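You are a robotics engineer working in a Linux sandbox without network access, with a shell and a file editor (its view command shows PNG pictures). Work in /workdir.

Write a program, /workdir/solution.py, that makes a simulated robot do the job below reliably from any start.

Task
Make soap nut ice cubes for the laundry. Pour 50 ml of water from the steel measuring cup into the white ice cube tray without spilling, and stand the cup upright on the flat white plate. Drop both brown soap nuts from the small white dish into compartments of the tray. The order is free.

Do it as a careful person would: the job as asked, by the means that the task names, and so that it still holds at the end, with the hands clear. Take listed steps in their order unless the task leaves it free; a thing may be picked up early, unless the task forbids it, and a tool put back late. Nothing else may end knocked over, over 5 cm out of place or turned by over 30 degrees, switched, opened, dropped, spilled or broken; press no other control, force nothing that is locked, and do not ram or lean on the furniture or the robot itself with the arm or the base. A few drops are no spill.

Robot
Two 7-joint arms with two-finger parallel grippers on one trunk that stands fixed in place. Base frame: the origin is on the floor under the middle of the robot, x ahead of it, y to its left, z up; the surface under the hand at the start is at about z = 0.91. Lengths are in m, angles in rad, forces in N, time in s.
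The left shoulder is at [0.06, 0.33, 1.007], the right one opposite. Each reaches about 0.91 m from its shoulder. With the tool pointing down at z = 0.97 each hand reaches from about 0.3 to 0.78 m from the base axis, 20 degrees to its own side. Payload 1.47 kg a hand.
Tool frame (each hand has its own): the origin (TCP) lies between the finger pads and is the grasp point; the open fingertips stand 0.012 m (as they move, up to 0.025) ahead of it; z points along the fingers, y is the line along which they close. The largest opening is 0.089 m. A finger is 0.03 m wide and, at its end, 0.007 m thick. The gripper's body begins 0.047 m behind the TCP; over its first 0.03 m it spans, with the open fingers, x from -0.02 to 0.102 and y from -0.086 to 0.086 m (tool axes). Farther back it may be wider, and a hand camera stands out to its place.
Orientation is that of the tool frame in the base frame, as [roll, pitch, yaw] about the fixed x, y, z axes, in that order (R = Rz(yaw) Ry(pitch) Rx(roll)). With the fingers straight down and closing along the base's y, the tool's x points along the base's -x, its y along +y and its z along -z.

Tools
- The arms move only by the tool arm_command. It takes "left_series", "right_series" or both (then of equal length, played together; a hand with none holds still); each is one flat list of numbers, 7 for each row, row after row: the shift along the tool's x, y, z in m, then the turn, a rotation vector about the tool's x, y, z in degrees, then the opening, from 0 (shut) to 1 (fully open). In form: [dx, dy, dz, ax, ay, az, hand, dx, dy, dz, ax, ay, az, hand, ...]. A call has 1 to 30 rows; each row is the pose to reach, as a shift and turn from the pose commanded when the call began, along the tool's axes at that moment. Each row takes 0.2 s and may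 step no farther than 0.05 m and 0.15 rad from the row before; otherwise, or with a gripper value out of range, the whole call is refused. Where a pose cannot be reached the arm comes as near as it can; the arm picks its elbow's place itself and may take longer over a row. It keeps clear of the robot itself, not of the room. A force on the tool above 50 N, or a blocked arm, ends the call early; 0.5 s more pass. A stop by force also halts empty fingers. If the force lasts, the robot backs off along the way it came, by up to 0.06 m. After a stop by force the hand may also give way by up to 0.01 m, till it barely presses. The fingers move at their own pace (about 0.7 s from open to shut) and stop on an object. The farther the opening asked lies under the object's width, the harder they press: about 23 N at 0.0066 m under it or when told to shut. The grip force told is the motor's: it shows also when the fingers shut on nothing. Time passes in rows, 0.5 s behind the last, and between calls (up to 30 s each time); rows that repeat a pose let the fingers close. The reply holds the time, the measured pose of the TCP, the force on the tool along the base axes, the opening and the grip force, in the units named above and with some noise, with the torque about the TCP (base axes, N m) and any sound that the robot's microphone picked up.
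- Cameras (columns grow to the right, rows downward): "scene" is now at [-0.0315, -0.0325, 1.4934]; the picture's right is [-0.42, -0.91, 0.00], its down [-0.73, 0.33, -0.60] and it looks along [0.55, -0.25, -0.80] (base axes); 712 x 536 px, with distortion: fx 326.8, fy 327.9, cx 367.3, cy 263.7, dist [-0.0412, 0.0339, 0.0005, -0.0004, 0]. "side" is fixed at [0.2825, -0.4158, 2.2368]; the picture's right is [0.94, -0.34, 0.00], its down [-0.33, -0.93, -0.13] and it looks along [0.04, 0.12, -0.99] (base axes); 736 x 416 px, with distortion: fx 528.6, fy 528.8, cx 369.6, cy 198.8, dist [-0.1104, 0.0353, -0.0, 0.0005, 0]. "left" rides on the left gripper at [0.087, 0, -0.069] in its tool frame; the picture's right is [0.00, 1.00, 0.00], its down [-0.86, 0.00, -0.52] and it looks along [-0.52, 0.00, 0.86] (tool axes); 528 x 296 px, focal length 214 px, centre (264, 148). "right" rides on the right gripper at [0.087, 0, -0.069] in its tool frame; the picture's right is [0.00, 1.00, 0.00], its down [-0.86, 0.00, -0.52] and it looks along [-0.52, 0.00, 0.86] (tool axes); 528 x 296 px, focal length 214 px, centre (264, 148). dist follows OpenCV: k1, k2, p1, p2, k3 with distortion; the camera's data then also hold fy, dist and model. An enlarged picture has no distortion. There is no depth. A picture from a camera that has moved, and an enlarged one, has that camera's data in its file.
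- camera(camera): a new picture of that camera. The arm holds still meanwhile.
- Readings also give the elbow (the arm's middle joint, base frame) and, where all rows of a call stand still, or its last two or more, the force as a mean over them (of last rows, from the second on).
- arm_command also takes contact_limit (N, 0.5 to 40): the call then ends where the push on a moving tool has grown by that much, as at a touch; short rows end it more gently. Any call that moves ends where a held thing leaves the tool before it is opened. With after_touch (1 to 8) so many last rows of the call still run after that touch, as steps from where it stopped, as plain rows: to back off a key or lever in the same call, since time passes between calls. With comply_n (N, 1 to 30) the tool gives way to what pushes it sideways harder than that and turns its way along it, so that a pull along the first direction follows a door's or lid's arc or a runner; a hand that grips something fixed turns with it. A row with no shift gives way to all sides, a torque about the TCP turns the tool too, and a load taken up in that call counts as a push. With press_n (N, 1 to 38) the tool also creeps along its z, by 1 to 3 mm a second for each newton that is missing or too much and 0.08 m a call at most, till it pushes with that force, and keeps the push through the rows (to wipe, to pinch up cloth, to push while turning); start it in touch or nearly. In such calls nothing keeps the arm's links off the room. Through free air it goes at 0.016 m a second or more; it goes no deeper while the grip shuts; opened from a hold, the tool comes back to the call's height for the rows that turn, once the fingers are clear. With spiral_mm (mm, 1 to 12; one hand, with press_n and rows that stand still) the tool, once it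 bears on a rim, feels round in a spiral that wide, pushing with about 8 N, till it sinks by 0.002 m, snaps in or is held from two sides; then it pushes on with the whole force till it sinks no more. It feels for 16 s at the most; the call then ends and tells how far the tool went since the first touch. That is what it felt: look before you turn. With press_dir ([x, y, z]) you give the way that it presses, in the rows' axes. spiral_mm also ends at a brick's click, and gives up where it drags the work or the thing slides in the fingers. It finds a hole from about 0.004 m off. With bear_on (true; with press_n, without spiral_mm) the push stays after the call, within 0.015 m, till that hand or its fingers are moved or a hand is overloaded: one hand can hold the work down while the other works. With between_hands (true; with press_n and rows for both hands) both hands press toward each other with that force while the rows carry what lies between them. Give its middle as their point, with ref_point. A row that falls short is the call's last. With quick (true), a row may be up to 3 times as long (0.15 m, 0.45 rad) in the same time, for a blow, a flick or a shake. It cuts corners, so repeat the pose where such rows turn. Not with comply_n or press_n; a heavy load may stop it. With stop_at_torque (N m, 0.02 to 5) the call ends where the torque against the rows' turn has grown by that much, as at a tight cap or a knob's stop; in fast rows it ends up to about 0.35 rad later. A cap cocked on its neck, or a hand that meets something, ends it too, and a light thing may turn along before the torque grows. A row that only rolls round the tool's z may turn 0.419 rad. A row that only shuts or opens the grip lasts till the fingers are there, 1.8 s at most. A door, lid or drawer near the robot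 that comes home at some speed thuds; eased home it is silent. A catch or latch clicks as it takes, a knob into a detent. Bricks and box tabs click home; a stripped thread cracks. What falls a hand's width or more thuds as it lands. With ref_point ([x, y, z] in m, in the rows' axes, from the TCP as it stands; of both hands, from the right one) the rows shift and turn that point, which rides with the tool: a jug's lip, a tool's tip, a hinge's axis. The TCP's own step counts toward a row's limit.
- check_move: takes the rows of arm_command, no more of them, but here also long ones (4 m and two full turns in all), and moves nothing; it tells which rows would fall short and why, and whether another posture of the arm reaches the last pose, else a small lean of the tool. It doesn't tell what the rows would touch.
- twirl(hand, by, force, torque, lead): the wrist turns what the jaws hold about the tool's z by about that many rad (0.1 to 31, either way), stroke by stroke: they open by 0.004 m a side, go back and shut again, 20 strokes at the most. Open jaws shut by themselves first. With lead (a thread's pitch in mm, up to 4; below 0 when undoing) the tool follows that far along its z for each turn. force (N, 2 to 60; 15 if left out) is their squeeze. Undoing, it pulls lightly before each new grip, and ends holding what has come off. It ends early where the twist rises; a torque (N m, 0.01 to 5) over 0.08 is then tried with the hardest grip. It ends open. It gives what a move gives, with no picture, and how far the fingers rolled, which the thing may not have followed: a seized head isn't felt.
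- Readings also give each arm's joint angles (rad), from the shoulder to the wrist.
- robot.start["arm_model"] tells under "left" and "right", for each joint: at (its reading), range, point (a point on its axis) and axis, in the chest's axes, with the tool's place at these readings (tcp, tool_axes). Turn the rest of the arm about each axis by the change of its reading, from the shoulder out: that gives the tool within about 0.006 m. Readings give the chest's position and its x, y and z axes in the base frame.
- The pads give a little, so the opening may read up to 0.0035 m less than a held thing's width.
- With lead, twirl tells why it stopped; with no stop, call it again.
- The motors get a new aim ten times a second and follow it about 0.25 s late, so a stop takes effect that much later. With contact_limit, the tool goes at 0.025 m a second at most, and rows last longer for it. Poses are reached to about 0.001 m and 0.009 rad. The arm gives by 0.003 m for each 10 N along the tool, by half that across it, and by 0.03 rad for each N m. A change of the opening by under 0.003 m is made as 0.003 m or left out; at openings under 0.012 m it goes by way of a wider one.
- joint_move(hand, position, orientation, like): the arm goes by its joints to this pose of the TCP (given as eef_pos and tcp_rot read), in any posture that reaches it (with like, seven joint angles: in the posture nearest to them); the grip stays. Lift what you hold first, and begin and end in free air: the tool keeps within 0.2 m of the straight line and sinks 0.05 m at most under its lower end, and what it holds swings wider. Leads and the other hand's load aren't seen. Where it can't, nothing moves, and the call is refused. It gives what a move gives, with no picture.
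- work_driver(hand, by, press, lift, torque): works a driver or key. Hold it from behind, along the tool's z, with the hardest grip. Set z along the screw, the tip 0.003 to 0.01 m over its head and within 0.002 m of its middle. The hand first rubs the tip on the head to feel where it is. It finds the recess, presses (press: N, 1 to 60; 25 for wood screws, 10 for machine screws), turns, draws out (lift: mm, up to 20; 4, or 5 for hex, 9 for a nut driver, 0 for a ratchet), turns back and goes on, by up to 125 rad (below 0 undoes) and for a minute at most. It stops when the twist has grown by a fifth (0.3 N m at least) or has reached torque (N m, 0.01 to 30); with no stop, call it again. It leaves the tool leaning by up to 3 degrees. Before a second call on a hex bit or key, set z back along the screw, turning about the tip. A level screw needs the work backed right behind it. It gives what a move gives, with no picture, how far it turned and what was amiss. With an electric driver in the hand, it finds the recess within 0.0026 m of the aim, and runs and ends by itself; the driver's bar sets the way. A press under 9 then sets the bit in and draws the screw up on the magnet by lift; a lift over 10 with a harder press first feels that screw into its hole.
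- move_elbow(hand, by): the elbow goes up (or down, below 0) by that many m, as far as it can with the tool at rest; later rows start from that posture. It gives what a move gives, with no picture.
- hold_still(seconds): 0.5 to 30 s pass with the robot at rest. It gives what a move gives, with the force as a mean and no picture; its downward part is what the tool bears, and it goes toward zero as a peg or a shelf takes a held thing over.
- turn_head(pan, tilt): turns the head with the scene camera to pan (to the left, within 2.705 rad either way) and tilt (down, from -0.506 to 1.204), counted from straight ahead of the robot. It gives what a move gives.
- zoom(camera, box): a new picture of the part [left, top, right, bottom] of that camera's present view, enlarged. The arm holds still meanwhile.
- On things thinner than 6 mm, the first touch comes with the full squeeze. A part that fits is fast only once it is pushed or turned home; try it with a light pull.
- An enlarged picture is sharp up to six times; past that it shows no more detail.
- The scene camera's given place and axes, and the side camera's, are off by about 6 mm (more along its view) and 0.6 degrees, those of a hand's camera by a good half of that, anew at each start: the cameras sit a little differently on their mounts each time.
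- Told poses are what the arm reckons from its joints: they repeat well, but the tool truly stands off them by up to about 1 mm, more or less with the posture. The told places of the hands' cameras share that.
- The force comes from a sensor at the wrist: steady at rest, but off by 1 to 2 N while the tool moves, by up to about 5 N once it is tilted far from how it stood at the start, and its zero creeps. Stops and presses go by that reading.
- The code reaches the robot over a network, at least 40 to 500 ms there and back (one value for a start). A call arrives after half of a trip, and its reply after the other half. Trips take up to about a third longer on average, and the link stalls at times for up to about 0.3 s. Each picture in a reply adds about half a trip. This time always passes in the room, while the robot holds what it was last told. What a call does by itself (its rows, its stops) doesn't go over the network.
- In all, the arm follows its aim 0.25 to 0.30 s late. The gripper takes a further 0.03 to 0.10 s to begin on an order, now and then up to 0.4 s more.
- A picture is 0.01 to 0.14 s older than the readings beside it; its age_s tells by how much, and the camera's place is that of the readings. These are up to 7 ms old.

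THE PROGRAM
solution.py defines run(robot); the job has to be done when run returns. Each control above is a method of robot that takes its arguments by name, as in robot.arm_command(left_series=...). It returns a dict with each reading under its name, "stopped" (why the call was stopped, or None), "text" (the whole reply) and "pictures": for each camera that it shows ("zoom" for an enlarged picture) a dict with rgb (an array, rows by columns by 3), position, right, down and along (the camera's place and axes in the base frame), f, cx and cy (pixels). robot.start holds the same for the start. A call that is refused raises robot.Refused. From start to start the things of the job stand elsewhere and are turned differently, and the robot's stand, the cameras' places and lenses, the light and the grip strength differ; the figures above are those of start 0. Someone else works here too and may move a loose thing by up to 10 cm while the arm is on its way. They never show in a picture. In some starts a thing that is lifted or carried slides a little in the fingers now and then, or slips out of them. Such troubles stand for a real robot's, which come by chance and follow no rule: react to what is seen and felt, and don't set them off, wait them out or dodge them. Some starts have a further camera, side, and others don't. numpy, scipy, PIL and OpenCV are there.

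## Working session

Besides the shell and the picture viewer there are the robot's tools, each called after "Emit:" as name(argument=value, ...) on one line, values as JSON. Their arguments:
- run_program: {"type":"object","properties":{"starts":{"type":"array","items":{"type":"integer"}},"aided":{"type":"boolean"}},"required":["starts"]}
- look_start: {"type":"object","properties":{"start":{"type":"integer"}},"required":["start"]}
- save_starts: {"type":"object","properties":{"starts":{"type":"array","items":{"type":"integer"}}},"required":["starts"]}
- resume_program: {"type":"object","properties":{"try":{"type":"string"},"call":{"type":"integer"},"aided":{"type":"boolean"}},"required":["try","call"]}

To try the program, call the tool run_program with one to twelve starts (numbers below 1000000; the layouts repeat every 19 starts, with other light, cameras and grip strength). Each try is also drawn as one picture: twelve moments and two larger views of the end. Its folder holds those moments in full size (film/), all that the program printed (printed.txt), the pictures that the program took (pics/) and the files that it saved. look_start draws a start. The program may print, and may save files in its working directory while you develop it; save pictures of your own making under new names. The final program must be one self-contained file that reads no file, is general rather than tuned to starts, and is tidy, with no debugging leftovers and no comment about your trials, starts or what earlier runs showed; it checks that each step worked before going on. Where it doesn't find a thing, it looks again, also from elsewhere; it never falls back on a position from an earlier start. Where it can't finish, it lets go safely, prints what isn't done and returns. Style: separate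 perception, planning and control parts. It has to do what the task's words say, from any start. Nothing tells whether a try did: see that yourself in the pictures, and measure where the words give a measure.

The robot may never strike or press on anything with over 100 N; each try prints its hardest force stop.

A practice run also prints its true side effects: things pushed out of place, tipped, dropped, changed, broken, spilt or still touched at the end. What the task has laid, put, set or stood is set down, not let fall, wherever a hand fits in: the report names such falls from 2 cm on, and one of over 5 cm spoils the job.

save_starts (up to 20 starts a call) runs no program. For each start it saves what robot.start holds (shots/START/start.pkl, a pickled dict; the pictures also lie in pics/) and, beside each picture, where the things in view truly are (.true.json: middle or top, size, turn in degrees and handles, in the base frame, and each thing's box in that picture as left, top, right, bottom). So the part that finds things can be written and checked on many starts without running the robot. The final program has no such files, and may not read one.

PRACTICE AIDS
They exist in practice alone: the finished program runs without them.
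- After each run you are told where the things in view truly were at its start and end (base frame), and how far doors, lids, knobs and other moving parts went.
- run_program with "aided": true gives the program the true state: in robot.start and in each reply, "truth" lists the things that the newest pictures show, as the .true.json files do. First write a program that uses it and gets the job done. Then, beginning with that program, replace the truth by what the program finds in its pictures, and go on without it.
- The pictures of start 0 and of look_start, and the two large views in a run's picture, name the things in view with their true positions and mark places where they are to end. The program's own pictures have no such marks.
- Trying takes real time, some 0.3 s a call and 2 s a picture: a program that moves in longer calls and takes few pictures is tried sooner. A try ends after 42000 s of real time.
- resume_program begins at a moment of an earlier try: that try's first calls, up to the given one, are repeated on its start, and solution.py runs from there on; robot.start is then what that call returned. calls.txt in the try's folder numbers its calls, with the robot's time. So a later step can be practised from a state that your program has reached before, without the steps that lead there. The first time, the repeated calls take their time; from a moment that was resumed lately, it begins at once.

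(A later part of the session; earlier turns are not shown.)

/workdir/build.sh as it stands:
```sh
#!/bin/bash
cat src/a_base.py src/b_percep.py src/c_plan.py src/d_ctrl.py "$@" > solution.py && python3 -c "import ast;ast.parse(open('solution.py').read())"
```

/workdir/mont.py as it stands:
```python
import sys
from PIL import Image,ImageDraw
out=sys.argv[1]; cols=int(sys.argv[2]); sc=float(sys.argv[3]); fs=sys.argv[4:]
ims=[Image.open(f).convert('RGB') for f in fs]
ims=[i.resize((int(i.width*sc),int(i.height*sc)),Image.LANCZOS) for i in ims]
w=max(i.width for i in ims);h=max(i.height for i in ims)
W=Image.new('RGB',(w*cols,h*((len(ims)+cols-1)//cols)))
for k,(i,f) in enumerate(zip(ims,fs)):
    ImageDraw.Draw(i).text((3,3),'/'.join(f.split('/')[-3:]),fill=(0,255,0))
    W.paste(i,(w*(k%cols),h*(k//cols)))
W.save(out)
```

```bash
cd /workdir && cp sol_037.py solution.py; fs=""; for s in 1085 1104 1123 1142; do fs="$fs $(ls runs/037_start$s/pics/*zoom.png | tail -2)"; done; python mont.py v/m037.png 2 1.0 $fs; sed -n '55,130p' runs/037_start1142/calls.txt | awk '{printf "%s:%s:%s ", $1,$2,substr($4,1,3)}'
```

```text
55:93.3:cam 56:95.3:arm 57:97.9:arm 58:100.0:arm 59:101.6:arm 60:101.9:zoo 61:109.4:arm 62:112.0:arm 63:112.3:zoo 64:114.0:arm 65:115.5:arm 66:117.3:arm 67:119.0:arm 68:121.8:joi 69:123.2:arm 70:123.5:cam 71:124.0:zoo 72:125.9:arm 73:127.8:joi 74:129.4:arm 75:129.7:cam 76:130.1:zoo 77:134.8:arm 78:135.1:cam 79:136.9:arm 80:139.8:arm 81:141.8:arm 82:143.4:arm 83:143.7:zoo 84:146.7:arm 85:147.1:zoo 86:149.3:arm 87:150.7:hol 88:152.5:arm 89:154.6:arm 90:156.6:arm 91:156.9:cam 92:157.4:zoo 93:160.1:arm 94:160.4:cam 95:160.9:zoo 96:162.9:arm 97:165.3:joi 98:167.0:arm 99:167.3:cam 100:169.1:arm 101:172.0:arm 102:173.4:arm 103:175.1:arm 104:175.4:zoo 105:182.6:arm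 106:183.8:arm 107:184.2:zoo 108:188.6:arm 109:188.9:cam 110:189.8:zoo 111:191.3:arm 112:194.4:arm 113:196.6:arm 114:196.9:zoo 115:200.0:arm 116:204.3:arm 117:204.6:cam 118:205.0:zoo 119:208.1:arm 120:209.6:arm 121:211.5:arm 122:214.4:arm 123:214.7:zoo 124:215.5:cam 125:218.7:arm 126:219.0:zoo 127:220.8:arm 128:221.1:zoo 129:223.1:arm 130:223.4:zoo 
```

View /workdir/v/m037.png

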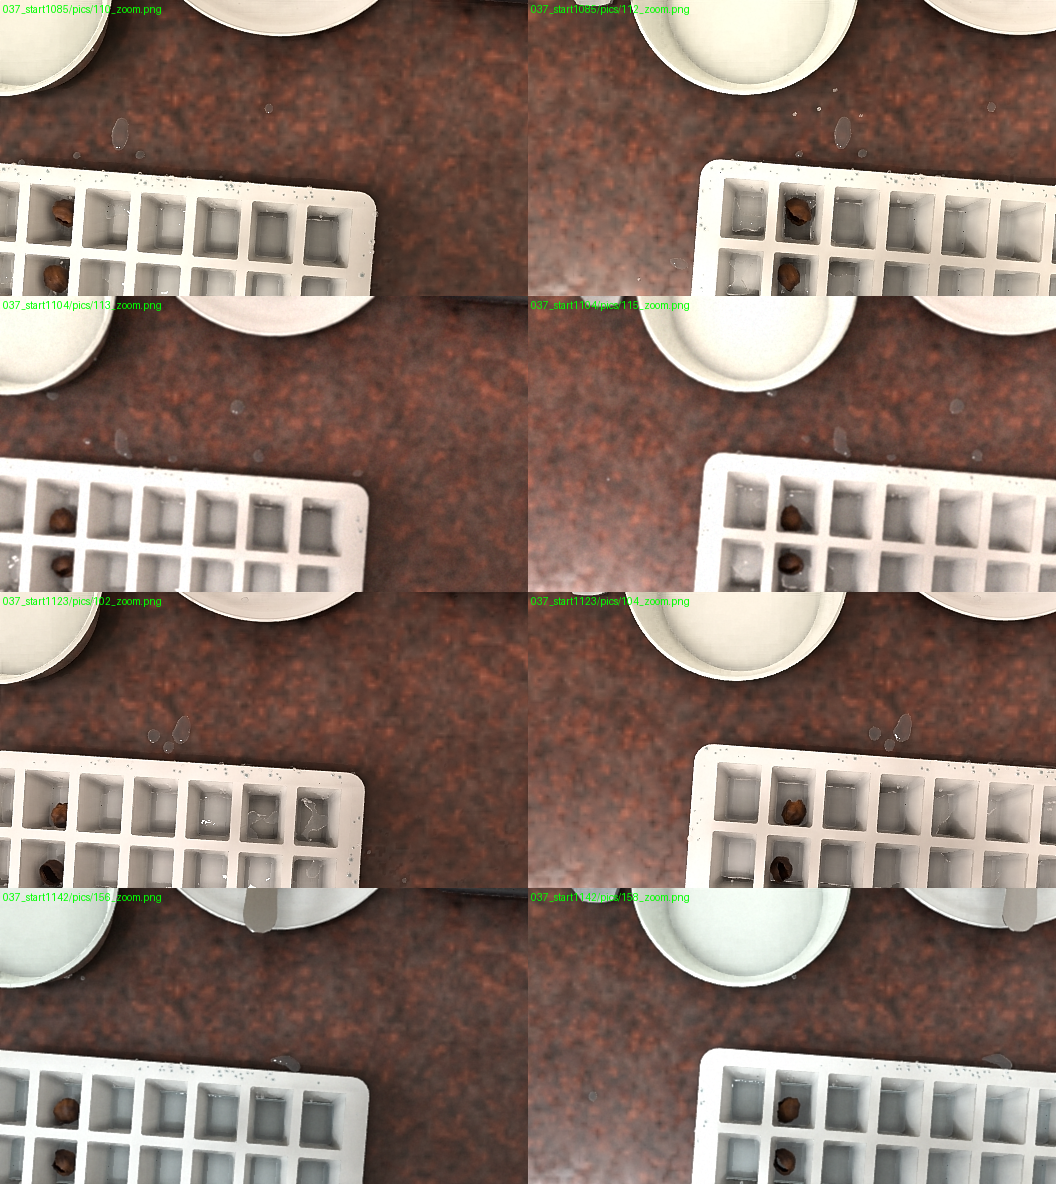

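View /workdir/runs/037_start1142/film.png

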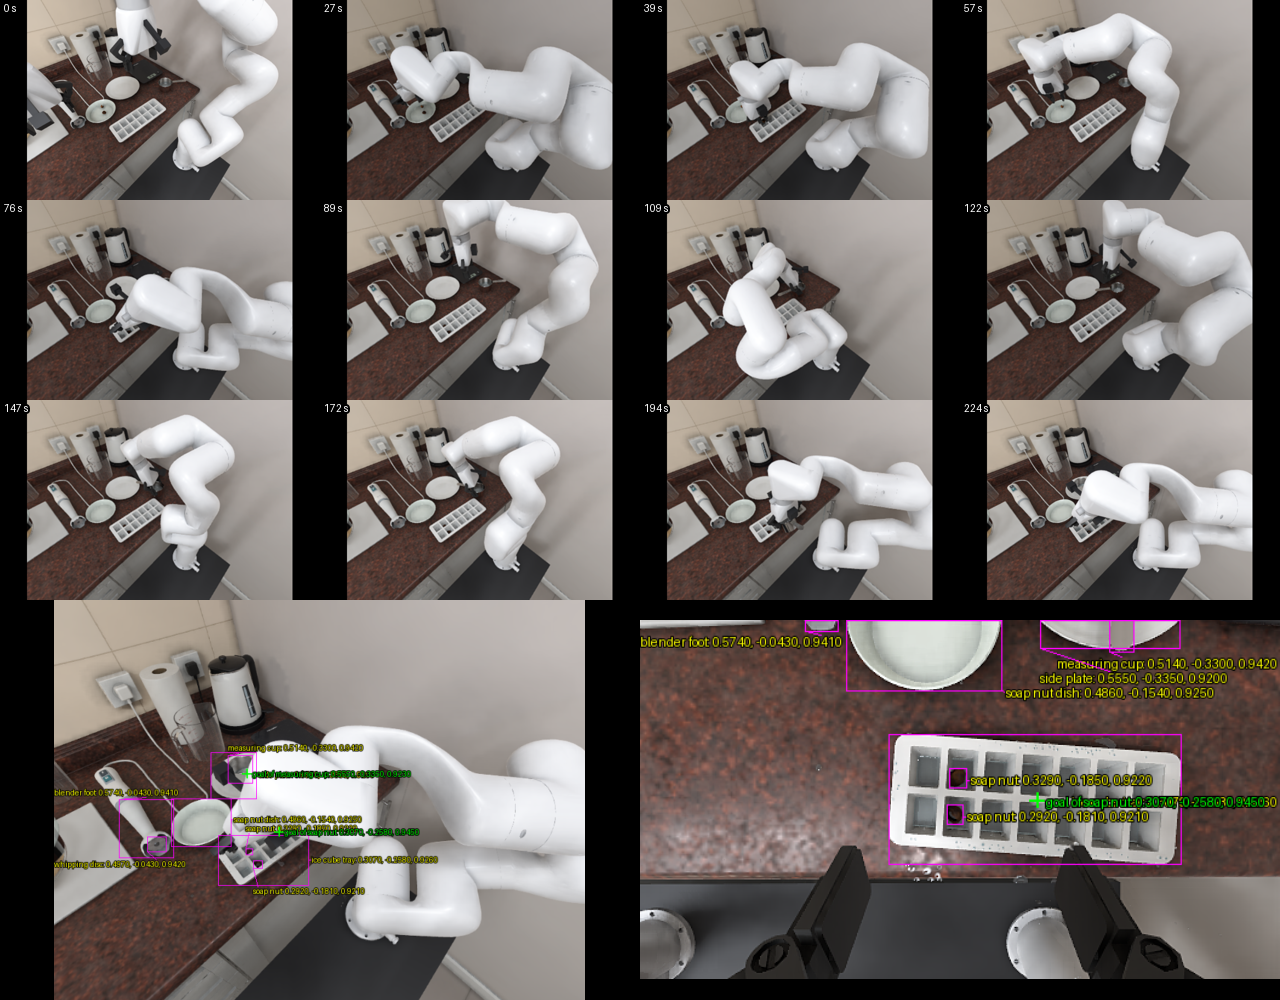

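```bash
cd /workdir; ls runs/037_start1142/pics/*zoom.png | xargs -n1 basename | tr '\n' ' '; python mont.py v/s1142.png 3 0.7 $(ls runs/037_start1142/pics/*zoom.png | sed -n '3,4p;7,8p;11,12p')
```

```text
060_zoom.png 063_zoom.png 075_zoom.png 079_zoom.png 089_zoom.png 095_zoom.png 103_zoom.png 106_zoom.png 114_zoom.png 117_zoom.png 128_zoom.png 132_zoom.png 135_zoom.png 140_zoom.png 144_zoom.png 150_zoom.png 154_zoom.png 156_zoom.png 158_zoom.png 
```

View /workdir/v/s1142.png

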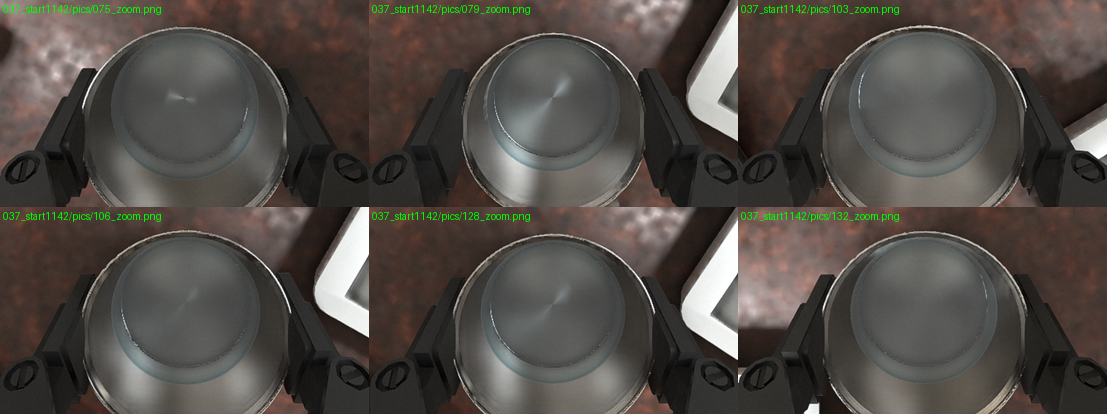

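```bash
cd /workdir && ./build.sh && cmp solution.py sol_037.py && echo "final = sol_037" && awk 'length>110' solution.py | wc -l && python -c "import solution" && grep -nE "open\(|pickle|truth|map_drops|start [0-9]|print\(" solution.py; python -m pyflakes solution.py 2>/dev/null | head
```

```text
final = sol_037
0
1720:        print(f"Nothing is done: {trouble}.")
1728:    print(f"Soap nuts in the tray: {job.nuts_in_tray}. Water poured: about {job.poured:.0f} ml.")
1730:        print(f"Not done: dropping both soap nuts into the tray ({nut_trouble}).")
1732:        print(f"Not done: pouring {WATER_WANTED:.0f} ml and standing the cup on the plate ({water_trouble}).")
1734:        print(f"Not done: the water in the tray is not {WATER_WANTED:.0f} ml.")
```

Emit:
run_program(starts=[13])

```text
start 13: the simulator could not run this start; take another
```

```bash
cd /workdir && cmp solution.py sol_037.py && echo "final = sol_037"; ls runs | tail -4
```

```text
final = sol_037
037_start1085
037_start1104
037_start1123
037_start1142
```

Emit:
run_program(starts=[1102,1105,1106,1108,1111,1112,1113,1116,1117,1119,1120,1161])

```text
start 1102: the program ran to its end; ended at 139 s after 96 calls; force stops 0; side effects: none; picture: runs/039_start1102/film.png
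truly, at the start (base frame, m): measuring cup middle [0.321, -0.5, 0.936], turned -70.0 degrees; ice cube tray middle [0.35, -0.2, 0.926], turned -90.0 degrees; side plate middle [0.555, -0.285, 0.92], turned -90.0 degrees; soap nut middle [0.474, -0.111, 0.923], turned -107.0 degrees; soap nut middle [0.517, -0.125, 0.924], turned 157.0 degrees; kitchen scale tare button middle [0.5, -0.529, 0.929], slid to -0.0 (shut 0.0, open 0.002); whipping disc middle [0.497, 0.007, 0.942], turned to -0.0 degrees (shut 0.0, open 360.0); soap nut dish middle [0.486, -0.104, 0.925], turned -89.0 degrees; kitchen scale middle [0.59, -0.48, 0.919], turned -94.0 degrees; blender foot middle [0.574, 0.007, 0.941], turned -90.0 degrees
truly, at the end (base frame, m): measuring cup middle [0.515, -0.278, 0.942], turned 170.0 degrees; ice cube tray middle [0.35, -0.2, 0.926], turned -90.0 degrees; side plate middle [0.555, -0.285, 0.92], turned -90.0 degrees; soap nut middle [0.367, -0.124, 0.922], turned 159.0 degrees; soap nut middle [0.331, -0.134, 0.92], turned -161.0 degrees; measuring jug middle [0.745, -0.26, 0.982], turned 110.0 degrees; soap nut dish middle [0.486, -0.104, 0.925], turned -89.0 degrees; kitchen scale middle [0.59, -0.48, 0.919], turned -94.0 degrees; blender cord middle [0.773, -0.119, 0.926]; kitchen scale tare button middle [0.5, -0.529, 0.929], slid to -0.0 (shut 0.0, open 0.002); blender foot middle [0.574, 0.007, 0.941], turned -90.0 degrees; whipping disc middle [0.497, 0.007, 0.942], turned to -0.0 degrees (shut 0.0, open 360.0); kettle lid middle [0.825, -0.456, 1.125], turned to -0.0 degrees (shut 0.0, open 82.0); kitchen roll middle [0.895, -0.27, 1.025], turned -90.0 degrees; kettle switch middle [0.752, -0.538, 0.948], turned to 0.0 degrees (shut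 0.0, open 14.0); kettle middle [0.834, -0.483, 1.024], turned -70.0 degrees
truly, parts that move: kitchen scale tare button slides from 0 (shut) to 2 (open) mm: -0 at the start, -0 to -0 on the way, -0 at the end; whipping disc turns from 0 (shut) to 360 (open) degrees: -0 at the start, -0 to -0 on the way, -0 at the end; kettle lid turns from 0 (shut) to 82 (open) degrees: -0 at the start, -0 to -0 on the way, -0 at the end; blender high speed button slides from 0 (shut) to 3 (open) mm: -0 at the start, -0 to -0 on the way, -0 at the end; blender low speed button slides from 0 (shut) to 3 (open) mm: -0 at the start, -0 to -0 on the way, -0 at the end; kettle switch turns from 0 (shut) to 14 (open) degrees: 0 at the start, 0 to 0 on the way, 0 at the end
Soap nuts in the tray: 2. Water poured: about 52 ml.

start 1105: the program ran to its end; ended at 143 s after 98 calls; force stops 0; side effects: none; picture: runs/039_start1105/film.png
truly, at the start (base frame, m): measuring cup middle [0.339, -0.554, 0.936], turned 16.0 degrees; ice cube tray middle [0.353, -0.219, 0.926], turned -82.0 degrees; side plate middle [0.605, -0.285, 0.92], turned -90.0 degrees; soap nut middle [0.524, -0.111, 0.923], turned -107.0 degrees; soap nut middle [0.567, -0.125, 0.924], turned 157.0 degrees; whipping disc middle [0.547, 0.007, 0.942], turned to -0.0 degrees (shut 0.0, open 360.0); soap nut dish middle [0.536, -0.104, 0.925], turned -89.0 degrees; blender foot middle [0.624, 0.007, 0.941], turned -90.0 degrees; kitchen scale tare button middle [0.55, -0.529, 0.929], slid to -0.0 (shut 0.0, open 0.002); kitchen scale middle [0.64, -0.48, 0.919], turned -94.0 degrees; glass bowl middle [0.685, 0.25, 0.97], turned -90.0 degrees
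truly, at the end (base frame, m): measuring cup middle [0.608, -0.243, 0.942], turned 84.0 degrees; ice cube tray middle [0.353, -0.219, 0.926], turned -82.0 degrees; side plate middle [0.605, -0.285, 0.92], turned -90.0 degrees; soap nut middle [0.361, -0.151, 0.922], turned 19.0 degrees; soap nut middle [0.385, -0.283, 0.923], turned -133.0 degrees; measuring jug middle [0.795, -0.26, 0.982], turned 110.0 degrees; kitchen scale middle [0.64, -0.48, 0.919], turned -94.0 degrees; soap nut dish middle [0.536, -0.104, 0.925], turned -89.0 degrees; kitchen scale tare button middle [0.55, -0.529, 0.929], slid to -0.0 (shut 0.0, open 0.002); blender cord middle [0.823, -0.119, 0.926]; kettle lid middle [0.875, -0.456, 1.125], turned to -0.0 degrees (shut 0.0, open 82.0); blender foot middle [0.624, 0.007, 0.941], turned -90.0 degrees; kettle switch middle [0.802, -0.538, 0.948], turned to 0.0 degrees (shut 0.0, open 14.0); whipping disc middle [0.547, 0.007, 0.942], turned to -0.0 degrees (shut 0.0, open 360.0); kettle middle [0.884, -0.483, 1.024], turned -70.0 degrees; kettle base middle [0.874, -0.453, 0.921], turned -70.0 degrees
truly, parts that move: whipping disc turns from 0 (shut) to 360 (open) degrees: -0 at the start, -0 to -0 on the way, -0 at the end; kitchen scale tare button slides from 0 (shut) to 2 (open) mm: -0 at the start, -0 to -0 on the way, -0 at the end; blender high speed button slides from 0 (shut) to 3 (open) mm: -0 at the start, -0 to -0 on the way, -0 at the end; blender low speed button slides from 0 (shut) to 3 (open) mm: -0 at the start, -0 to -0 on the way, -0 at the end; kettle switch turns from 0 (shut) to 14 (open) degrees: 0 at the start, 0 to 0 on the way, 0 at the end; kettle lid turns from 0 (shut) to 82 (open) degrees: -0 at the start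, -0 to -0 on the way, -0 at the end
Soap nuts in the tray: 2. Water poured: about 51 ml.

start 1106: the program ran to its end; ended at 136 s after 94 calls; force stops 0; side effects: none; picture: runs/039_start1106/film.png
truly, at the start (base frame, m): measuring cup middle [0.432, -0.569, 0.936], turned 120.0 degrees; ice cube tray middle [0.362, -0.257, 0.926], turned -90.0 degrees; side plate middle [0.605, -0.335, 0.92], turned -90.0 degrees; soap nut middle [0.525, -0.162, 0.923], turned -115.0 degrees; soap nut middle [0.568, -0.175, 0.924], turned 156.0 degrees; whipping disc middle [0.547, -0.043, 0.942], turned to -0.0 degrees (shut 0.0, open 360.0); soap nut dish middle [0.536, -0.154, 0.925], turned -89.0 degrees; blender foot middle [0.624, -0.043, 0.941], turned -90.0 degrees
truly, at the end (base frame, m): measuring cup middle [0.563, -0.334, 0.942], turned -180.0 degrees; ice cube tray middle [0.362, -0.257, 0.926], turned -90.0 degrees; side plate middle [0.605, -0.335, 0.92], turned -90.0 degrees; soap nut middle [0.38, -0.187, 0.922], turned -72.0 degrees; soap nut middle [0.349, -0.191, 0.921], turned -77.0 degrees; measuring jug middle [0.795, -0.31, 0.982], turned 110.0 degrees; soap nut dish middle [0.536, -0.154, 0.925], turned -89.0 degrees; kitchen scale middle [0.64, -0.53, 0.919], turned -94.0 degrees; blender cord middle [0.823, -0.169, 0.926]; kitchen scale tare button middle [0.55, -0.579, 0.929], slid to -0.0 (shut 0.0, open 0.002); blender foot middle [0.624, -0.043, 0.941], turned -90.0 degrees; whipping disc middle [0.547, -0.043, 0.942], turned to -0.0 degrees (shut 0.0, open 360.0); kettle lid middle [0.875, -0.506, 1.125], turned to -0.0 degrees (shut 0.0, open 82.0); kitchen roll middle [0.945, -0.32, 1.025], turned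 -90.0 degrees; kettle switch middle [0.802, -0.588, 0.948], turned to 0.0 degrees (shut 0.0, open 14.0); kettle middle [0.884, -0.533, 1.024], turned -70.0 degrees
truly, parts that move: whipping disc turns from 0 (shut) to 360 (open) degrees: -0 at the start, -0 to -0 on the way, -0 at the end; kitchen scale tare button slides from 0 (shut) to 2 (open) mm: -0 at the start, -0 to -0 on the way, -0 at the end; blender high speed button slides from 0 (shut) to 3 (open) mm: -0 at the start, -0 to -0 on the way, -0 at the end; blender low speed button slides from 0 (shut) to 3 (open) mm: -0 at the start, -0 to -0 on the way, -0 at the end; kettle switch turns from 0 (shut) to 14 (open) degrees: 0 at the start, 0 to 0 on the way, 0 at the end; kettle lid turns from 0 (shut) to 82 (open) degrees: -0 at the start, -0 to -0 on the way, -0 at the end
Soap nuts in the tray: 2. Water poured: about 51 ml.

start 1108: the program ran to its end; ended at 133 s after 84 calls; force stops 0; side effects: none; picture: runs/039_start1108/film.png
truly, at the start (base frame, m): measuring cup middle [0.437, -0.528, 0.936], turned -7.0 degrees; ice cube tray middle [0.371, -0.211, 0.926], turned -89.0 degrees; side plate middle [0.655, -0.285, 0.92], turned -90.0 degrees; soap nut middle [0.574, -0.111, 0.923], turned -107.0 degrees; soap nut middle [0.617, -0.125, 0.924], turned 157.0 degrees; whipping disc middle [0.597, 0.007, 0.942], turned to -0.0 degrees (shut 0.0, open 360.0); soap nut dish middle [0.586, -0.104, 0.925], turned -89.0 degrees; blender foot middle [0.674, 0.007, 0.941], turned -90.0 degrees
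truly, at the end (base frame, m): measuring cup middle [0.618, -0.267, 0.942], turned 155.0 degrees; ice cube tray middle [0.371, -0.211, 0.926], turned -89.0 degrees; side plate middle [0.655, -0.285, 0.92], turned -90.0 degrees; soap nut middle [0.386, -0.142, 0.922], turned 58.0 degrees; soap nut middle [0.339, -0.136, 0.922], turned -46.0 degrees; measuring jug middle [0.845, -0.26, 0.982], turned 110.0 degrees; soap nut dish middle [0.586, -0.104, 0.925], turned -89.0 degrees; kitchen scale middle [0.69, -0.48, 0.919], turned -94.0 degrees; blender cord middle [0.873, -0.119, 0.926]; kitchen scale tare button middle [0.6, -0.529, 0.929], slid to -0.0 (shut 0.0, open 0.002); blender foot middle [0.674, 0.007, 0.941], turned -90.0 degrees; whipping disc middle [0.597, 0.007, 0.942], turned to -0.0 degrees (shut 0.0, open 360.0); kettle lid middle [0.925, -0.456, 1.125], turned to -0.0 degrees (shut 0.0, open 82.0); kitchen roll middle [0.995, -0.27, 1.025], turned -90.0 degrees; kettle switch middle [0.852, -0.538, 0.948], turned to 0.0 degrees (shut 0.0, open 14.0); kettle middle [0.934, -0.483, 1.024], turned -70.0 degrees
truly, parts that move: whipping disc turns from 0 (shut) to 360 (open) degrees: -0 at the start, -0 to -0 on the way, -0 at the end; kitchen scale tare button slides from 0 (shut) to 2 (open) mm: -0 at the start, -0 to -0 on the way, -0 at the end; blender high speed button slides from 0 (shut) to 3 (open) mm: -0 at the start, -0 to -0 on the way, -0 at the end; blender low speed button slides from 0 (shut) to 3 (open) mm: -0 at the start, -0 to -0 on the way, -0 at the end; kettle switch turns from 0 (shut) to 14 (open) degrees: 0 at the start, 0 to 0 on the way, 0 at the end; kettle lid turns from 0 (shut) to 82 (open) degrees: -0 at the start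, -0 to -0 on the way, -0 at the end
Soap nuts in the tray: 2. Water poured: about 52 ml.

start 1111: the program ran to its end; ended at 124 s after 81 calls; force stops 0; side effects: none; picture: runs/039_start1111/film.png
truly, at the start (base frame, m): measuring cup middle [0.341, -0.263, 0.936], turned -148.0 degrees; ice cube tray middle [0.375, 0.001, 0.926], turned 99.0 degrees; side plate middle [0.605, -0.235, 0.92], turned -90.0 degrees; soap nut middle [0.523, -0.058, 0.923], turned -99.0 degrees; soap nut middle [0.568, -0.075, 0.924], turned 156.0 degrees; whipping disc middle [0.547, 0.057, 0.942], turned to -0.0 degrees (shut 0.0, open 360.0); soap nut dish middle [0.536, -0.054, 0.925], turned -89.0 degrees; blender foot middle [0.624, 0.057, 0.941], turned -90.0 degrees; kitchen scale tare button middle [0.55, -0.479, 0.929], slid to -0.0 (shut 0.0, open 0.002)
truly, at the end (base frame, m): measuring cup middle [0.563, -0.24, 0.942], turned -171.0 degrees; ice cube tray middle [0.375, 0.001, 0.926], turned 99.0 degrees; side plate middle [0.605, -0.235, 0.92], turned -90.0 degrees; soap nut middle [0.402, -0.067, 0.921], turned -39.0 degrees; soap nut middle [0.369, -0.076, 0.921], turned 159.0 degrees; measuring jug middle [0.795, -0.21, 0.982], turned 110.0 degrees; soap nut dish middle [0.536, -0.054, 0.925], turned -89.0 degrees; kitchen scale middle [0.64, -0.43, 0.919], turned -94.0 degrees; blender cord middle [0.823, -0.069, 0.926]; kitchen scale tare button middle [0.55, -0.479, 0.929], slid to -0.0 (shut 0.0, open 0.002); blender foot middle [0.624, 0.057, 0.941], turned -90.0 degrees; whipping disc middle [0.547, 0.057, 0.942], turned to -0.0 degrees (shut 0.0, open 360.0); kettle lid middle [0.875, -0.406, 1.125], turned to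 -0.0 degrees (shut 0.0, open 82.0); kitchen roll middle [0.945, -0.22, 1.025], turned -90.0 degrees; kettle switch middle [0.802, -0.488, 0.948], turned to 0.0 degrees (shut 0.0, open 14.0); kettle middle [0.884, -0.433, 1.024], turned -70.0 degrees
truly, parts that move: whipping disc turns from 0 (shut) to 360 (open) degrees: -0 at the start, -0 to -0 on the way, -0 at the end; kitchen scale tare button slides from 0 (shut) to 2 (open) mm: -0 at the start, -0 to -0 on the way, -0 at the end; blender high speed button slides from 0 (shut) to 3 (open) mm: -0 at the start, -0 to -0 on the way, -0 at the end; blender low speed button slides from 0 (shut) to 3 (open) mm: -0 at the start, -0 to -0 on the way, -0 at the end; jar cupboard door turns from 0 (shut) to 108 (open) degrees: 0 at the start, 0 to 0 on the way, 0 at the end; kettle switch turns from 0 (shut) to 14 (open) degrees: 0 at the start, 0 to 0 on the way, 0 at the end; kettle lid turns from 0 (shut) to 82 (open) degrees: -0 at the start, -0 to -0 on the way, -0 at the end
Soap nuts in the tray: 2. Water poured: about 52 ml.

start 1112: the program ran to its end; ended at 155 s after 98 calls; force stops 0; side effects: none; picture: runs/039_start1112/film.png
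truly, at the start (base frame, m): measuring cup middle [0.391, -0.589, 0.936], turned 142.0 degrees; ice cube tray middle [0.374, -0.208, 0.926], turned 97.0 degrees; side plate middle [0.655, -0.335, 0.92], turned -90.0 degrees; soap nut middle [0.575, -0.162, 0.923], turned -115.0 degrees; soap nut middle [0.618, -0.175, 0.924], turned 156.0 degrees; whipping disc middle [0.597, -0.043, 0.942], turned to -0.0 degrees (shut 0.0, open 360.0); soap nut dish middle [0.586, -0.154, 0.925], turned -89.0 degrees; blender foot middle [0.674, -0.043, 0.941], turned -90.0 degrees
truly, at the end (base frame, m): measuring cup middle [0.612, -0.344, 0.942], turned -171.0 degrees; ice cube tray middle [0.374, -0.208, 0.926], turned 98.0 degrees; side plate middle [0.655, -0.335, 0.92], turned -90.0 degrees; soap nut middle [0.383, -0.131, 0.922], turned -143.0 degrees; soap nut middle [0.406, -0.274, 0.921], turned 164.0 degrees; measuring jug middle [0.845, -0.31, 0.982], turned 110.0 degrees; soap nut dish middle [0.586, -0.154, 0.925], turned -89.0 degrees; kitchen scale middle [0.69, -0.53, 0.919], turned -94.0 degrees; kitchen scale tare button middle [0.6, -0.579, 0.929], slid to -0.0 (shut 0.0, open 0.002); blender cord middle [0.873, -0.169, 0.926]; blender foot middle [0.674, -0.043, 0.941], turned -90.0 degrees; whipping disc middle [0.597, -0.043, 0.942], turned to -0.0 degrees (shut 0.0, open 360.0); kettle lid middle [0.926, -0.506, 1.125], turned to -0.0 degrees (shut 0.0, open 82.0); kitchen roll middle [0.995, -0.32, 1.025], turned -90.0 degrees; kettle switch middle [0.852, -0.588, 0.948], turned to 0.0 degrees (shut 0.0, open 14.0); kettle middle [0.935, -0.533, 1.024], turned -70.0 degrees
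truly, parts that move: whipping disc turns from 0 (shut) to 360 (open) degrees: -0 at the start, -0 to -0 on the way, -0 at the end; kitchen scale tare button slides from 0 (shut) to 2 (open) mm: -0 at the start, -0 to -0 on the way, -0 at the end; kettle switch turns from 0 (shut) to 14 (open) degrees: 0 at the start, 0 to 0 on the way, 0 at the end; kettle lid turns from 0 (shut) to 82 (open) degrees: -0 at the start, -0 to -0 on the way, -0 at the end
Soap nuts in the tray: 2. Water poured: about 52 ml.

start 1113: the program ran to its end; ended at 126 s after 79 calls; force stops 0; side effects: spilled 6 ml or g; something was spilt; picture: runs/039_start1113/film.png
truly, at the start (base frame, m): measuring cup middle [0.303, -0.449, 0.936], turned 171.0 degrees; ice cube tray middle [0.3, -0.234, 0.926], turned -93.0 degrees; side plate middle [0.555, -0.335, 0.92], turned -90.0 degrees; soap nut middle [0.475, -0.162, 0.923], turned -115.0 degrees; soap nut middle [0.517, -0.175, 0.924], turned 156.0 degrees; whipping disc middle [0.497, -0.043, 0.942], turned to -0.0 degrees (shut 0.0, open 360.0); soap nut dish middle [0.486, -0.154, 0.925], turned -89.0 degrees; blender foot middle [0.574, -0.043, 0.941], turned -90.0 degrees; kitchen scale tare button middle [0.5, -0.579, 0.929], slid to -0.0 (shut 0.0, open 0.002); kitchen scale middle [0.59, -0.53, 0.919], turned -94.0 degrees; glass bowl middle [0.635, 0.2, 0.97], turned -90.0 degrees
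truly, at the end (base frame, m): measuring cup middle [0.519, -0.312, 0.942], turned 147.0 degrees; ice cube tray middle [0.3, -0.234, 0.926], turned -93.0 degrees; side plate middle [0.555, -0.335, 0.92], turned -90.0 degrees; soap nut middle [0.315, -0.159, 0.922], turned 142.0 degrees; soap nut middle [0.288, -0.157, 0.922], turned -114.0 degrees; measuring jug middle [0.745, -0.31, 0.982], turned 110.0 degrees; kitchen scale middle [0.59, -0.53, 0.919], turned -94.0 degrees; soap nut dish middle [0.486, -0.154, 0.925], turned -89.0 degrees; kitchen scale tare button middle [0.5, -0.579, 0.929], slid to -0.0 (shut 0.0, open 0.002); blender cord middle [0.773, -0.169, 0.926]; kettle lid middle [0.825, -0.506, 1.125], turned to -0.0 degrees (shut 0.0, open 82.0); kettle switch middle [0.752, -0.588, 0.948], turned to 0.0 degrees (shut 0.0, open 14.0); blender foot middle [0.574, -0.043, 0.941], turned -90.0 degrees; whipping disc middle [0.497, -0.043, 0.942], turned to -0.0 degrees (shut 0.0, open 360.0); kettle middle [0.834, -0.533, 1.024], turned -70.0 degrees; kettle base middle [0.824, -0.503, 0.921], turned -70.0 degrees
truly, parts that move: whipping disc turns from 0 (shut) to 360 (open) degrees: -0 at the start, -0 to -0 on the way, -0 at the end; kitchen scale tare button slides from 0 (shut) to 2 (open) mm: -0 at the start, -0 to -0 on the way, -0 at the end; blender high speed button slides from 0 (shut) to 3 (open) mm: -0 at the start, -0 to -0 on the way, -0 at the end; kettle switch turns from 0 (shut) to 14 (open) degrees: 0 at the start, 0 to 0 on the way, 0 at the end; kettle lid turns from 0 (shut) to 82 (open) degrees: -0 at the start, -0 to -0 on the way, -0 at the end
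Soap nuts in the tray: 2. Water poured: about 53 ml.

start 1116: the program ran to its end; ended at 122 s after 79 calls; force stops 0; side effects: none; picture: runs/039_start1116/film.png
truly, at the start (base frame, m): measuring cup middle [0.326, -0.551, 0.936], turned 171.0 degrees; ice cube tray middle [0.33, -0.246, 0.926], turned -105.0 degrees; side plate middle [0.555, -0.335, 0.92], turned -90.0 degrees; soap nut middle [0.471, -0.155, 0.923], turned -94.0 degrees; soap nut middle [0.518, -0.176, 0.924], turned 157.0 degrees; whipping disc middle [0.497, -0.043, 0.942], turned to -0.0 degrees (shut 0.0, open 360.0); kitchen scale tare button middle [0.5, -0.579, 0.929], slid to -0.0 (shut 0.0, open 0.002); soap nut dish middle [0.486, -0.154, 0.925], turned -89.0 degrees; blender foot middle [0.574, -0.043, 0.941], turned -90.0 degrees; kitchen scale middle [0.59, -0.53, 0.919], turned -94.0 degrees; glass bowl middle [0.635, 0.2, 0.97], turned -90.0 degrees
truly, at the end (base frame, m): measuring cup middle [0.513, -0.324, 0.942], turned 165.0 degrees; ice cube tray middle [0.33, -0.246, 0.926], turned -105.0 degrees; side plate middle [0.555, -0.335, 0.92], turned -90.0 degrees; soap nut middle [0.368, -0.184, 0.922], turned -88.0 degrees; soap nut middle [0.322, -0.169, 0.922], turned 93.0 degrees; measuring jug middle [0.745, -0.31, 0.982], turned 110.0 degrees; kitchen scale middle [0.59, -0.53, 0.919], turned -94.0 degrees; soap nut dish middle [0.486, -0.154, 0.925], turned -89.0 degrees; kitchen scale tare button middle [0.5, -0.579, 0.929], slid to -0.0 (shut 0.0, open 0.002); blender cord middle [0.773, -0.169, 0.926]; kettle lid middle [0.825, -0.506, 1.125], turned to -0.0 degrees (shut 0.0, open 82.0); blender foot middle [0.574,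 -0.043, 0.941], turned -90.0 degrees; kettle switch middle [0.752, -0.588, 0.948], turned to 0.0 degrees (shut 0.0, open 14.0); whipping disc middle [0.497, -0.043, 0.942], turned to -0.0 degrees (shut 0.0, open 360.0); kettle middle [0.834, -0.533, 1.024], turned -70.0 degrees; kettle base middle [0.824, -0.503, 0.921], turned -70.0 degrees
truly, parts that move: whipping disc turns from 0 (shut) to 360 (open) degrees: -0 at the start, -0 to -0 on the way, -0 at the end; kitchen scale tare button slides from 0 (shut) to 2 (open) mm: -0 at the start, -0 to -0 on the way, -0 at the end; blender high speed button slides from 0 (shut) to 3 (open) mm: -0 at the start, -0 to -0 on the way, -0 at the end; blender low speed button slides from 0 (shut) to 3 (open) mm: -0 at the start, -0 to -0 on the way, -0 at the end; kettle switch turns from 0 (shut) to 14 (open) degrees: 0 at the start, 0 to 0 on the way, 0 at the end; kettle lid turns from 0 (shut) to 82 (open) degrees: -0 at the start, -0 to -0 on the way, -0 at the end
Soap nuts in the tray: 2. Water poured: about 51 ml.

start 1117: the program ran to its end; ended at 126 s after 83 calls; force stops 0; side effects: none; picture: runs/039_start1117/film.png
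truly, at the start (base frame, m): measuring cup middle [0.42, -0.437, 0.936], turned -129.0 degrees; ice cube tray middle [0.45, -0.2, 0.926], turned -90.0 degrees; side plate middle [0.655, -0.285, 0.92], turned -90.0 degrees; soap nut middle [0.575, -0.112, 0.923], turned -115.0 degrees; soap nut middle [0.618, -0.125, 0.924], turned 156.0 degrees; whipping disc middle [0.597, 0.007, 0.942], turned to -0.0 degrees (shut 0.0, open 360.0); soap nut dish middle [0.586, -0.104, 0.925], turned -89.0 degrees; blender foot middle [0.674, 0.007, 0.941], turned -90.0 degrees; kitchen scale tare button middle [0.6, -0.529, 0.929], slid to -0.0 (shut 0.0, open 0.002); kitchen scale middle [0.69, -0.48, 0.919], turned -94.0 degrees
truly, at the end (base frame, m): measuring cup middle [0.615, -0.283, 0.942], turned -180.0 degrees; ice cube tray middle [0.45, -0.2, 0.926], turned -90.0 degrees; side plate middle [0.655, -0.285, 0.92], turned -90.0 degrees; soap nut middle [0.47, -0.134, 0.922], turned 57.0 degrees; soap nut middle [0.435, -0.13, 0.922], turned 29.0 degrees; measuring jug middle [0.845, -0.26, 0.982], turned 110.0 degrees; kitchen scale middle [0.69, -0.48, 0.919], turned -94.0 degrees; soap nut dish middle [0.586, -0.104, 0.925], turned -89.0 degrees; kitchen scale tare button middle [0.6, -0.529, 0.929], slid to -0.0 (shut 0.0, open 0.002); blender cord middle [0.873, -0.119, 0.926]; kettle lid middle [0.926, -0.456, 1.125], turned to -0.0 degrees (shut 0.0, open 82.0); kettle switch middle [0.852, -0.538, 0.948], turned to 0.0 degrees (shut 0.0, open 14.0); blender foot middle [0.674, 0.007, 0.941], turned -90.0 degrees; whipping disc middle [0.597, 0.007, 0.942], turned to -0.0 degrees (shut 0.0, open 360.0); kettle middle [0.935, -0.483, 1.024], turned -70.0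 degrees; kettle base middle [0.924, -0.453, 0.921], turned -70.0 degrees
truly, parts that move: whipping disc turns from 0 (shut) to 360 (open) degrees: -0 at the start, -0 to -0 on the way, -0 at the end; kitchen scale tare button slides from 0 (shut) to 2 (open) mm: -0 at the start, -0 to -0 on the way, -0 at the end; kettle switch turns from 0 (shut) to 14 (open) degrees: 0 at the start, 0 to 0 on the way, 0 at the end; kettle lid turns from 0 (shut) to 82 (open) degrees: -0 at the start, -0 to -0 on the way, -0 at the end
Soap nuts in the tray: 2. Water poured: about 52 ml.

start 1119: the program ran to its end; ended at 145 s after 96 calls; force stops 0; side effects: none; picture: runs/039_start1119/film.png
truly, at the start (base frame, m): measuring cup middle [0.41, -0.508, 0.936], turned -38.0 degrees; ice cube tray middle [0.348, -0.265, 0.926], turned 96.0 degrees; side plate middle [0.605, -0.285, 0.92], turned -90.0 degrees; soap nut middle [0.524, -0.111, 0.923], turned -107.0 degrees; soap nut middle [0.567, -0.125, 0.924], turned 157.0 degrees; kitchen scale tare button middle [0.55, -0.529, 0.929], slid to -0.0 (shut 0.0, open 0.002); whipping disc middle [0.547, 0.007, 0.942], turned to -0.0 degrees (shut 0.0, open 360.0); soap nut dish middle [0.536, -0.104, 0.925], turned -89.0 degrees; kitchen scale middle [0.64, -0.48, 0.919], turned -94.0 degrees; blender foot middle [0.624, 0.007, 0.941], turned -90.0 degrees
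truly, at the end (base frame, m): measuring cup middle [0.563, -0.29, 0.942], turned -174.0 degrees; ice cube tray middle [0.348, -0.265, 0.926], turned 96.0 degrees; side plate middle [0.605, -0.285, 0.92], turned -90.0 degrees; soap nut middle [0.356, -0.188, 0.923], turned 35.0 degrees; soap nut middle [0.322, -0.192, 0.922], turned -60.0 degrees; measuring jug middle [0.795, -0.26, 0.982], turned 110.0 degrees; soap nut dish middle [0.536, -0.104, 0.925], turned -89.0 degrees; kitchen scale middle [0.64, -0.48, 0.919], turned -94.0 degrees; blender cord middle [0.823, -0.119, 0.926]; kitchen scale tare button middle [0.55, -0.529, 0.929], slid to -0.0 (shut 0.0, open 0.002); blender foot middle [0.624, 0.007, 0.941], turned -90.0 degrees; whipping disc middle [0.547, 0.007, 0.942], turned to -0.0 degrees (shut 0.0, open 360.0); kettle lid middle [0.875, -0.456, 1.125], turned to -0.0 degrees (shut 0.0, open 82.0); kitchen roll middle [0.945, -0.27, 1.025], turned -90.0 degrees; kettle switch middle [0.802, -0.538, 0.948], turned to 0.0 degrees (shut 0.0, open 14.0); kettle middle [0.884, -0.483, 1.024], turned -70.0 degrees
truly, parts that move: kitchen scale tare button slides from 0 (shut) to 2 (open) mm: -0 at the start, -0 to -0 on the way, -0 at the end; whipping disc turns from 0 (shut) to 360 (open) degrees: -0 at the start, -0 to -0 on the way, -0 at the end; blender high speed button slides from 0 (shut) to 3 (open) mm: -0 at the start, -0 to -0 on the way, -0 at the end; kettle switch turns from 0 (shut) to 14 (open) degrees: 0 at the start, 0 to 0 on the way, 0 at the end; kettle lid turns from 0 (shut) to 82 (open) degrees: -0 at the start, -0 to -0 on the way, -0 at the end
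Soap nuts in the tray: 2. Water poured: about 51 ml.

start 1120: the program ran to its end; ended at 116 s after 82 calls; force stops 0; side effects: none; picture: runs/039_start1120/film.png
truly, at the start (base frame, m): measuring cup middle [0.41, -0.393, 0.936], turned 93.0 degrees; ice cube tray middle [0.341, -0.11, 0.926], turned -99.0 degrees; side plate middle [0.605, -0.235, 0.92], turned -90.0 degrees; soap nut middle [0.525, -0.062, 0.923], turned -115.0 degrees; soap nut middle [0.568, -0.075, 0.924], turned 156.0 degrees; whipping disc middle [0.547, 0.057, 0.942], turned to -0.0 degrees (shut 0.0, open 360.0); soap nut dish middle [0.536, -0.054, 0.925], turned -89.0 degrees; blender foot middle [0.624, 0.057, 0.941], turned -90.0 degrees; kitchen scale tare button middle [0.55, -0.479, 0.929], slid to -0.0 (shut 0.0, open 0.002); kitchen scale middle [0.64, -0.43, 0.919], turned -94.0 degrees
truly, at the end (base frame, m): measuring cup middle [0.573, -0.208, 0.942], turned 142.0 degrees; ice cube tray middle [0.341, -0.11, 0.926], turned -99.0 degrees; side plate middle [0.605, -0.235, 0.92], turned -90.0 degrees; soap nut middle [0.365, -0.038, 0.921], turned -113.0 degrees; soap nut middle [0.34, -0.037, 0.923], turned 3.0 degrees; measuring jug middle [0.795, -0.21, 0.982], turned 110.0 degrees; kitchen scale middle [0.64, -0.43, 0.919], turned -94.0 degrees; soap nut dish middle [0.536, -0.054, 0.925], turned -89.0 degrees; kitchen scale tare button middle [0.55, -0.479, 0.929], slid to -0.0 (shut 0.0, open 0.002); blender cord middle [0.823, -0.069, 0.926]; kettle lid middle [0.876, -0.406, 1.125], turned to -0.0 degrees (shut 0.0, open 82.0); blender foot middle [0.624, 0.057, 0.941], turned -90.0 degrees; kettle switch middle [0.802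, -0.488, 0.948], turned to 0.0 degrees (shut 0.0, open 14.0); whipping disc middle [0.547, 0.057, 0.942], turned to -0.0 degrees (shut 0.0, open 360.0); kettle middle [0.885, -0.433, 1.024], turned -70.0 degrees; kettle base middle [0.874, -0.403, 0.921], turned -70.0 degrees
truly, parts that move: whipping disc turns from 0 (shut) to 360 (open) degrees: -0 at the start, -0 to -0 on the way, -0 at the end; kitchen scale tare button slides from 0 (shut) to 2 (open) mm: -0 at the start, -0 to -0 on the way, -0 at the end; blender high speed button slides from 0 (shut) to 3 (open) mm: -0 at the start, -0 to -0 on the way, -0 at the end; blender low speed button slides from 0 (shut) to 3 (open) mm: -0 at the start, -0 to -0 on the way, -0 at the end; kettle switch turns from 0 (shut) to 14 (open) degrees: 0 at the start, 0 to 0 on the way, 0 at the end; kettle lid turns from 0 (shut) to 82 (open) degrees: -0 at the start, -0 to -0 on the way, -0 at the end
Soap nuts in the tray: 2. Water poured: about 52 ml.

start 1161: the program ran to its end; ended at 135 s after 80 calls; force stops 0; side effects: none; picture: runs/039_start1161/film.png
truly, at the start (base frame, m): measuring cup middle [0.349, -0.546, 0.936], turned -128.0 degrees; ice cube tray middle [0.307, -0.258, 0.926], turned 86.0 degrees; side plate middle [0.555, -0.335, 0.92], turned -90.0 degrees; soap nut middle [0.475, -0.162, 0.923], turned -115.0 degrees; soap nut middle [0.518, -0.175, 0.924], turned 156.0 degrees; whipping disc middle [0.497, -0.043, 0.942], turned to -0.0 degrees (shut 0.0, open 360.0); soap nut dish middle [0.486, -0.154, 0.925], turned -89.0 degrees; kitchen scale tare button middle [0.5, -0.579, 0.929], slid to -0.0 (shut 0.0, open 0.002); blender foot middle [0.574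, -0.043, 0.941], turned -90.0 degrees; kitchen scale middle [0.59, -0.53, 0.919], turned -94.0 degrees; glass bowl middle [0.635, 0.2, 0.97], turned -90.0 degrees
truly, at the end (base frame, m): measuring cup middle [0.545, -0.296, 0.942], turned 103.0 degrees; ice cube tray middle [0.307, -0.258, 0.926], turned 86.0 degrees; side plate middle [0.555, -0.335, 0.92], turned -90.0 degrees; soap nut middle [0.334, -0.192, 0.922], turned -71.0 degrees; soap nut middle [0.301, -0.19, 0.923], turned 88.0 degrees; measuring jug middle [0.745, -0.31, 0.982], turned 110.0 degrees; kitchen scale middle [0.59, -0.53, 0.919], turned -94.0 degrees; soap nut dish middle [0.486, -0.154, 0.925], turned -89.0 degrees; kitchen scale tare button middle [0.5, -0.579, 0.929], slid to -0.0 (shut 0.0, open 0.002); blender cord middle [0.773, -0.169, 0.926]; kettle lid middle [0.825, -0.506, 1.125], turned to -0.0 degrees (shut 0.0, open 82.0); kettle switch middle [0.752, -0.588, 0.948], turned to 0.0 degrees (shut 0.0, open 14.0); blender foot middle [0.574, -0.043, 0.941], turned -90.0 degrees; whipping disc middle [0.497, -0.043, 0.942], turned to -0.0 degrees (shut 0.0, open 360.0); kettle middle [0.834, -0.533, 1.024], turned -70.0 degrees; kettle base middle [0.824, -0.503, 0.921], turned -70.0 degrees
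truly, parts that move: whipping disc turns from 0 (shut) to 360 (open) degrees: -0 at the start, -0 to -0 on the way, -0 at the end; kitchen scale tare button slides from 0 (shut) to 2 (open) mm: -0 at the start, -0 to -0 on the way, -0 at the end; blender high speed button slides from 0 (shut) to 3 (open) mm: -0 at the start, -0 to -0 on the way, -0 at the end; kettle switch turns from 0 (shut) to 14 (open) degrees: 0 at the start, 0 to 0 on the way, 0 at the end; kettle lid turns from 0 (shut) to 82 (open) degrees: -0 at the start, -0 to -0 on the way, -0 at the end
Soap nuts in the tray: 2. Water poured: about 53 ml.
```

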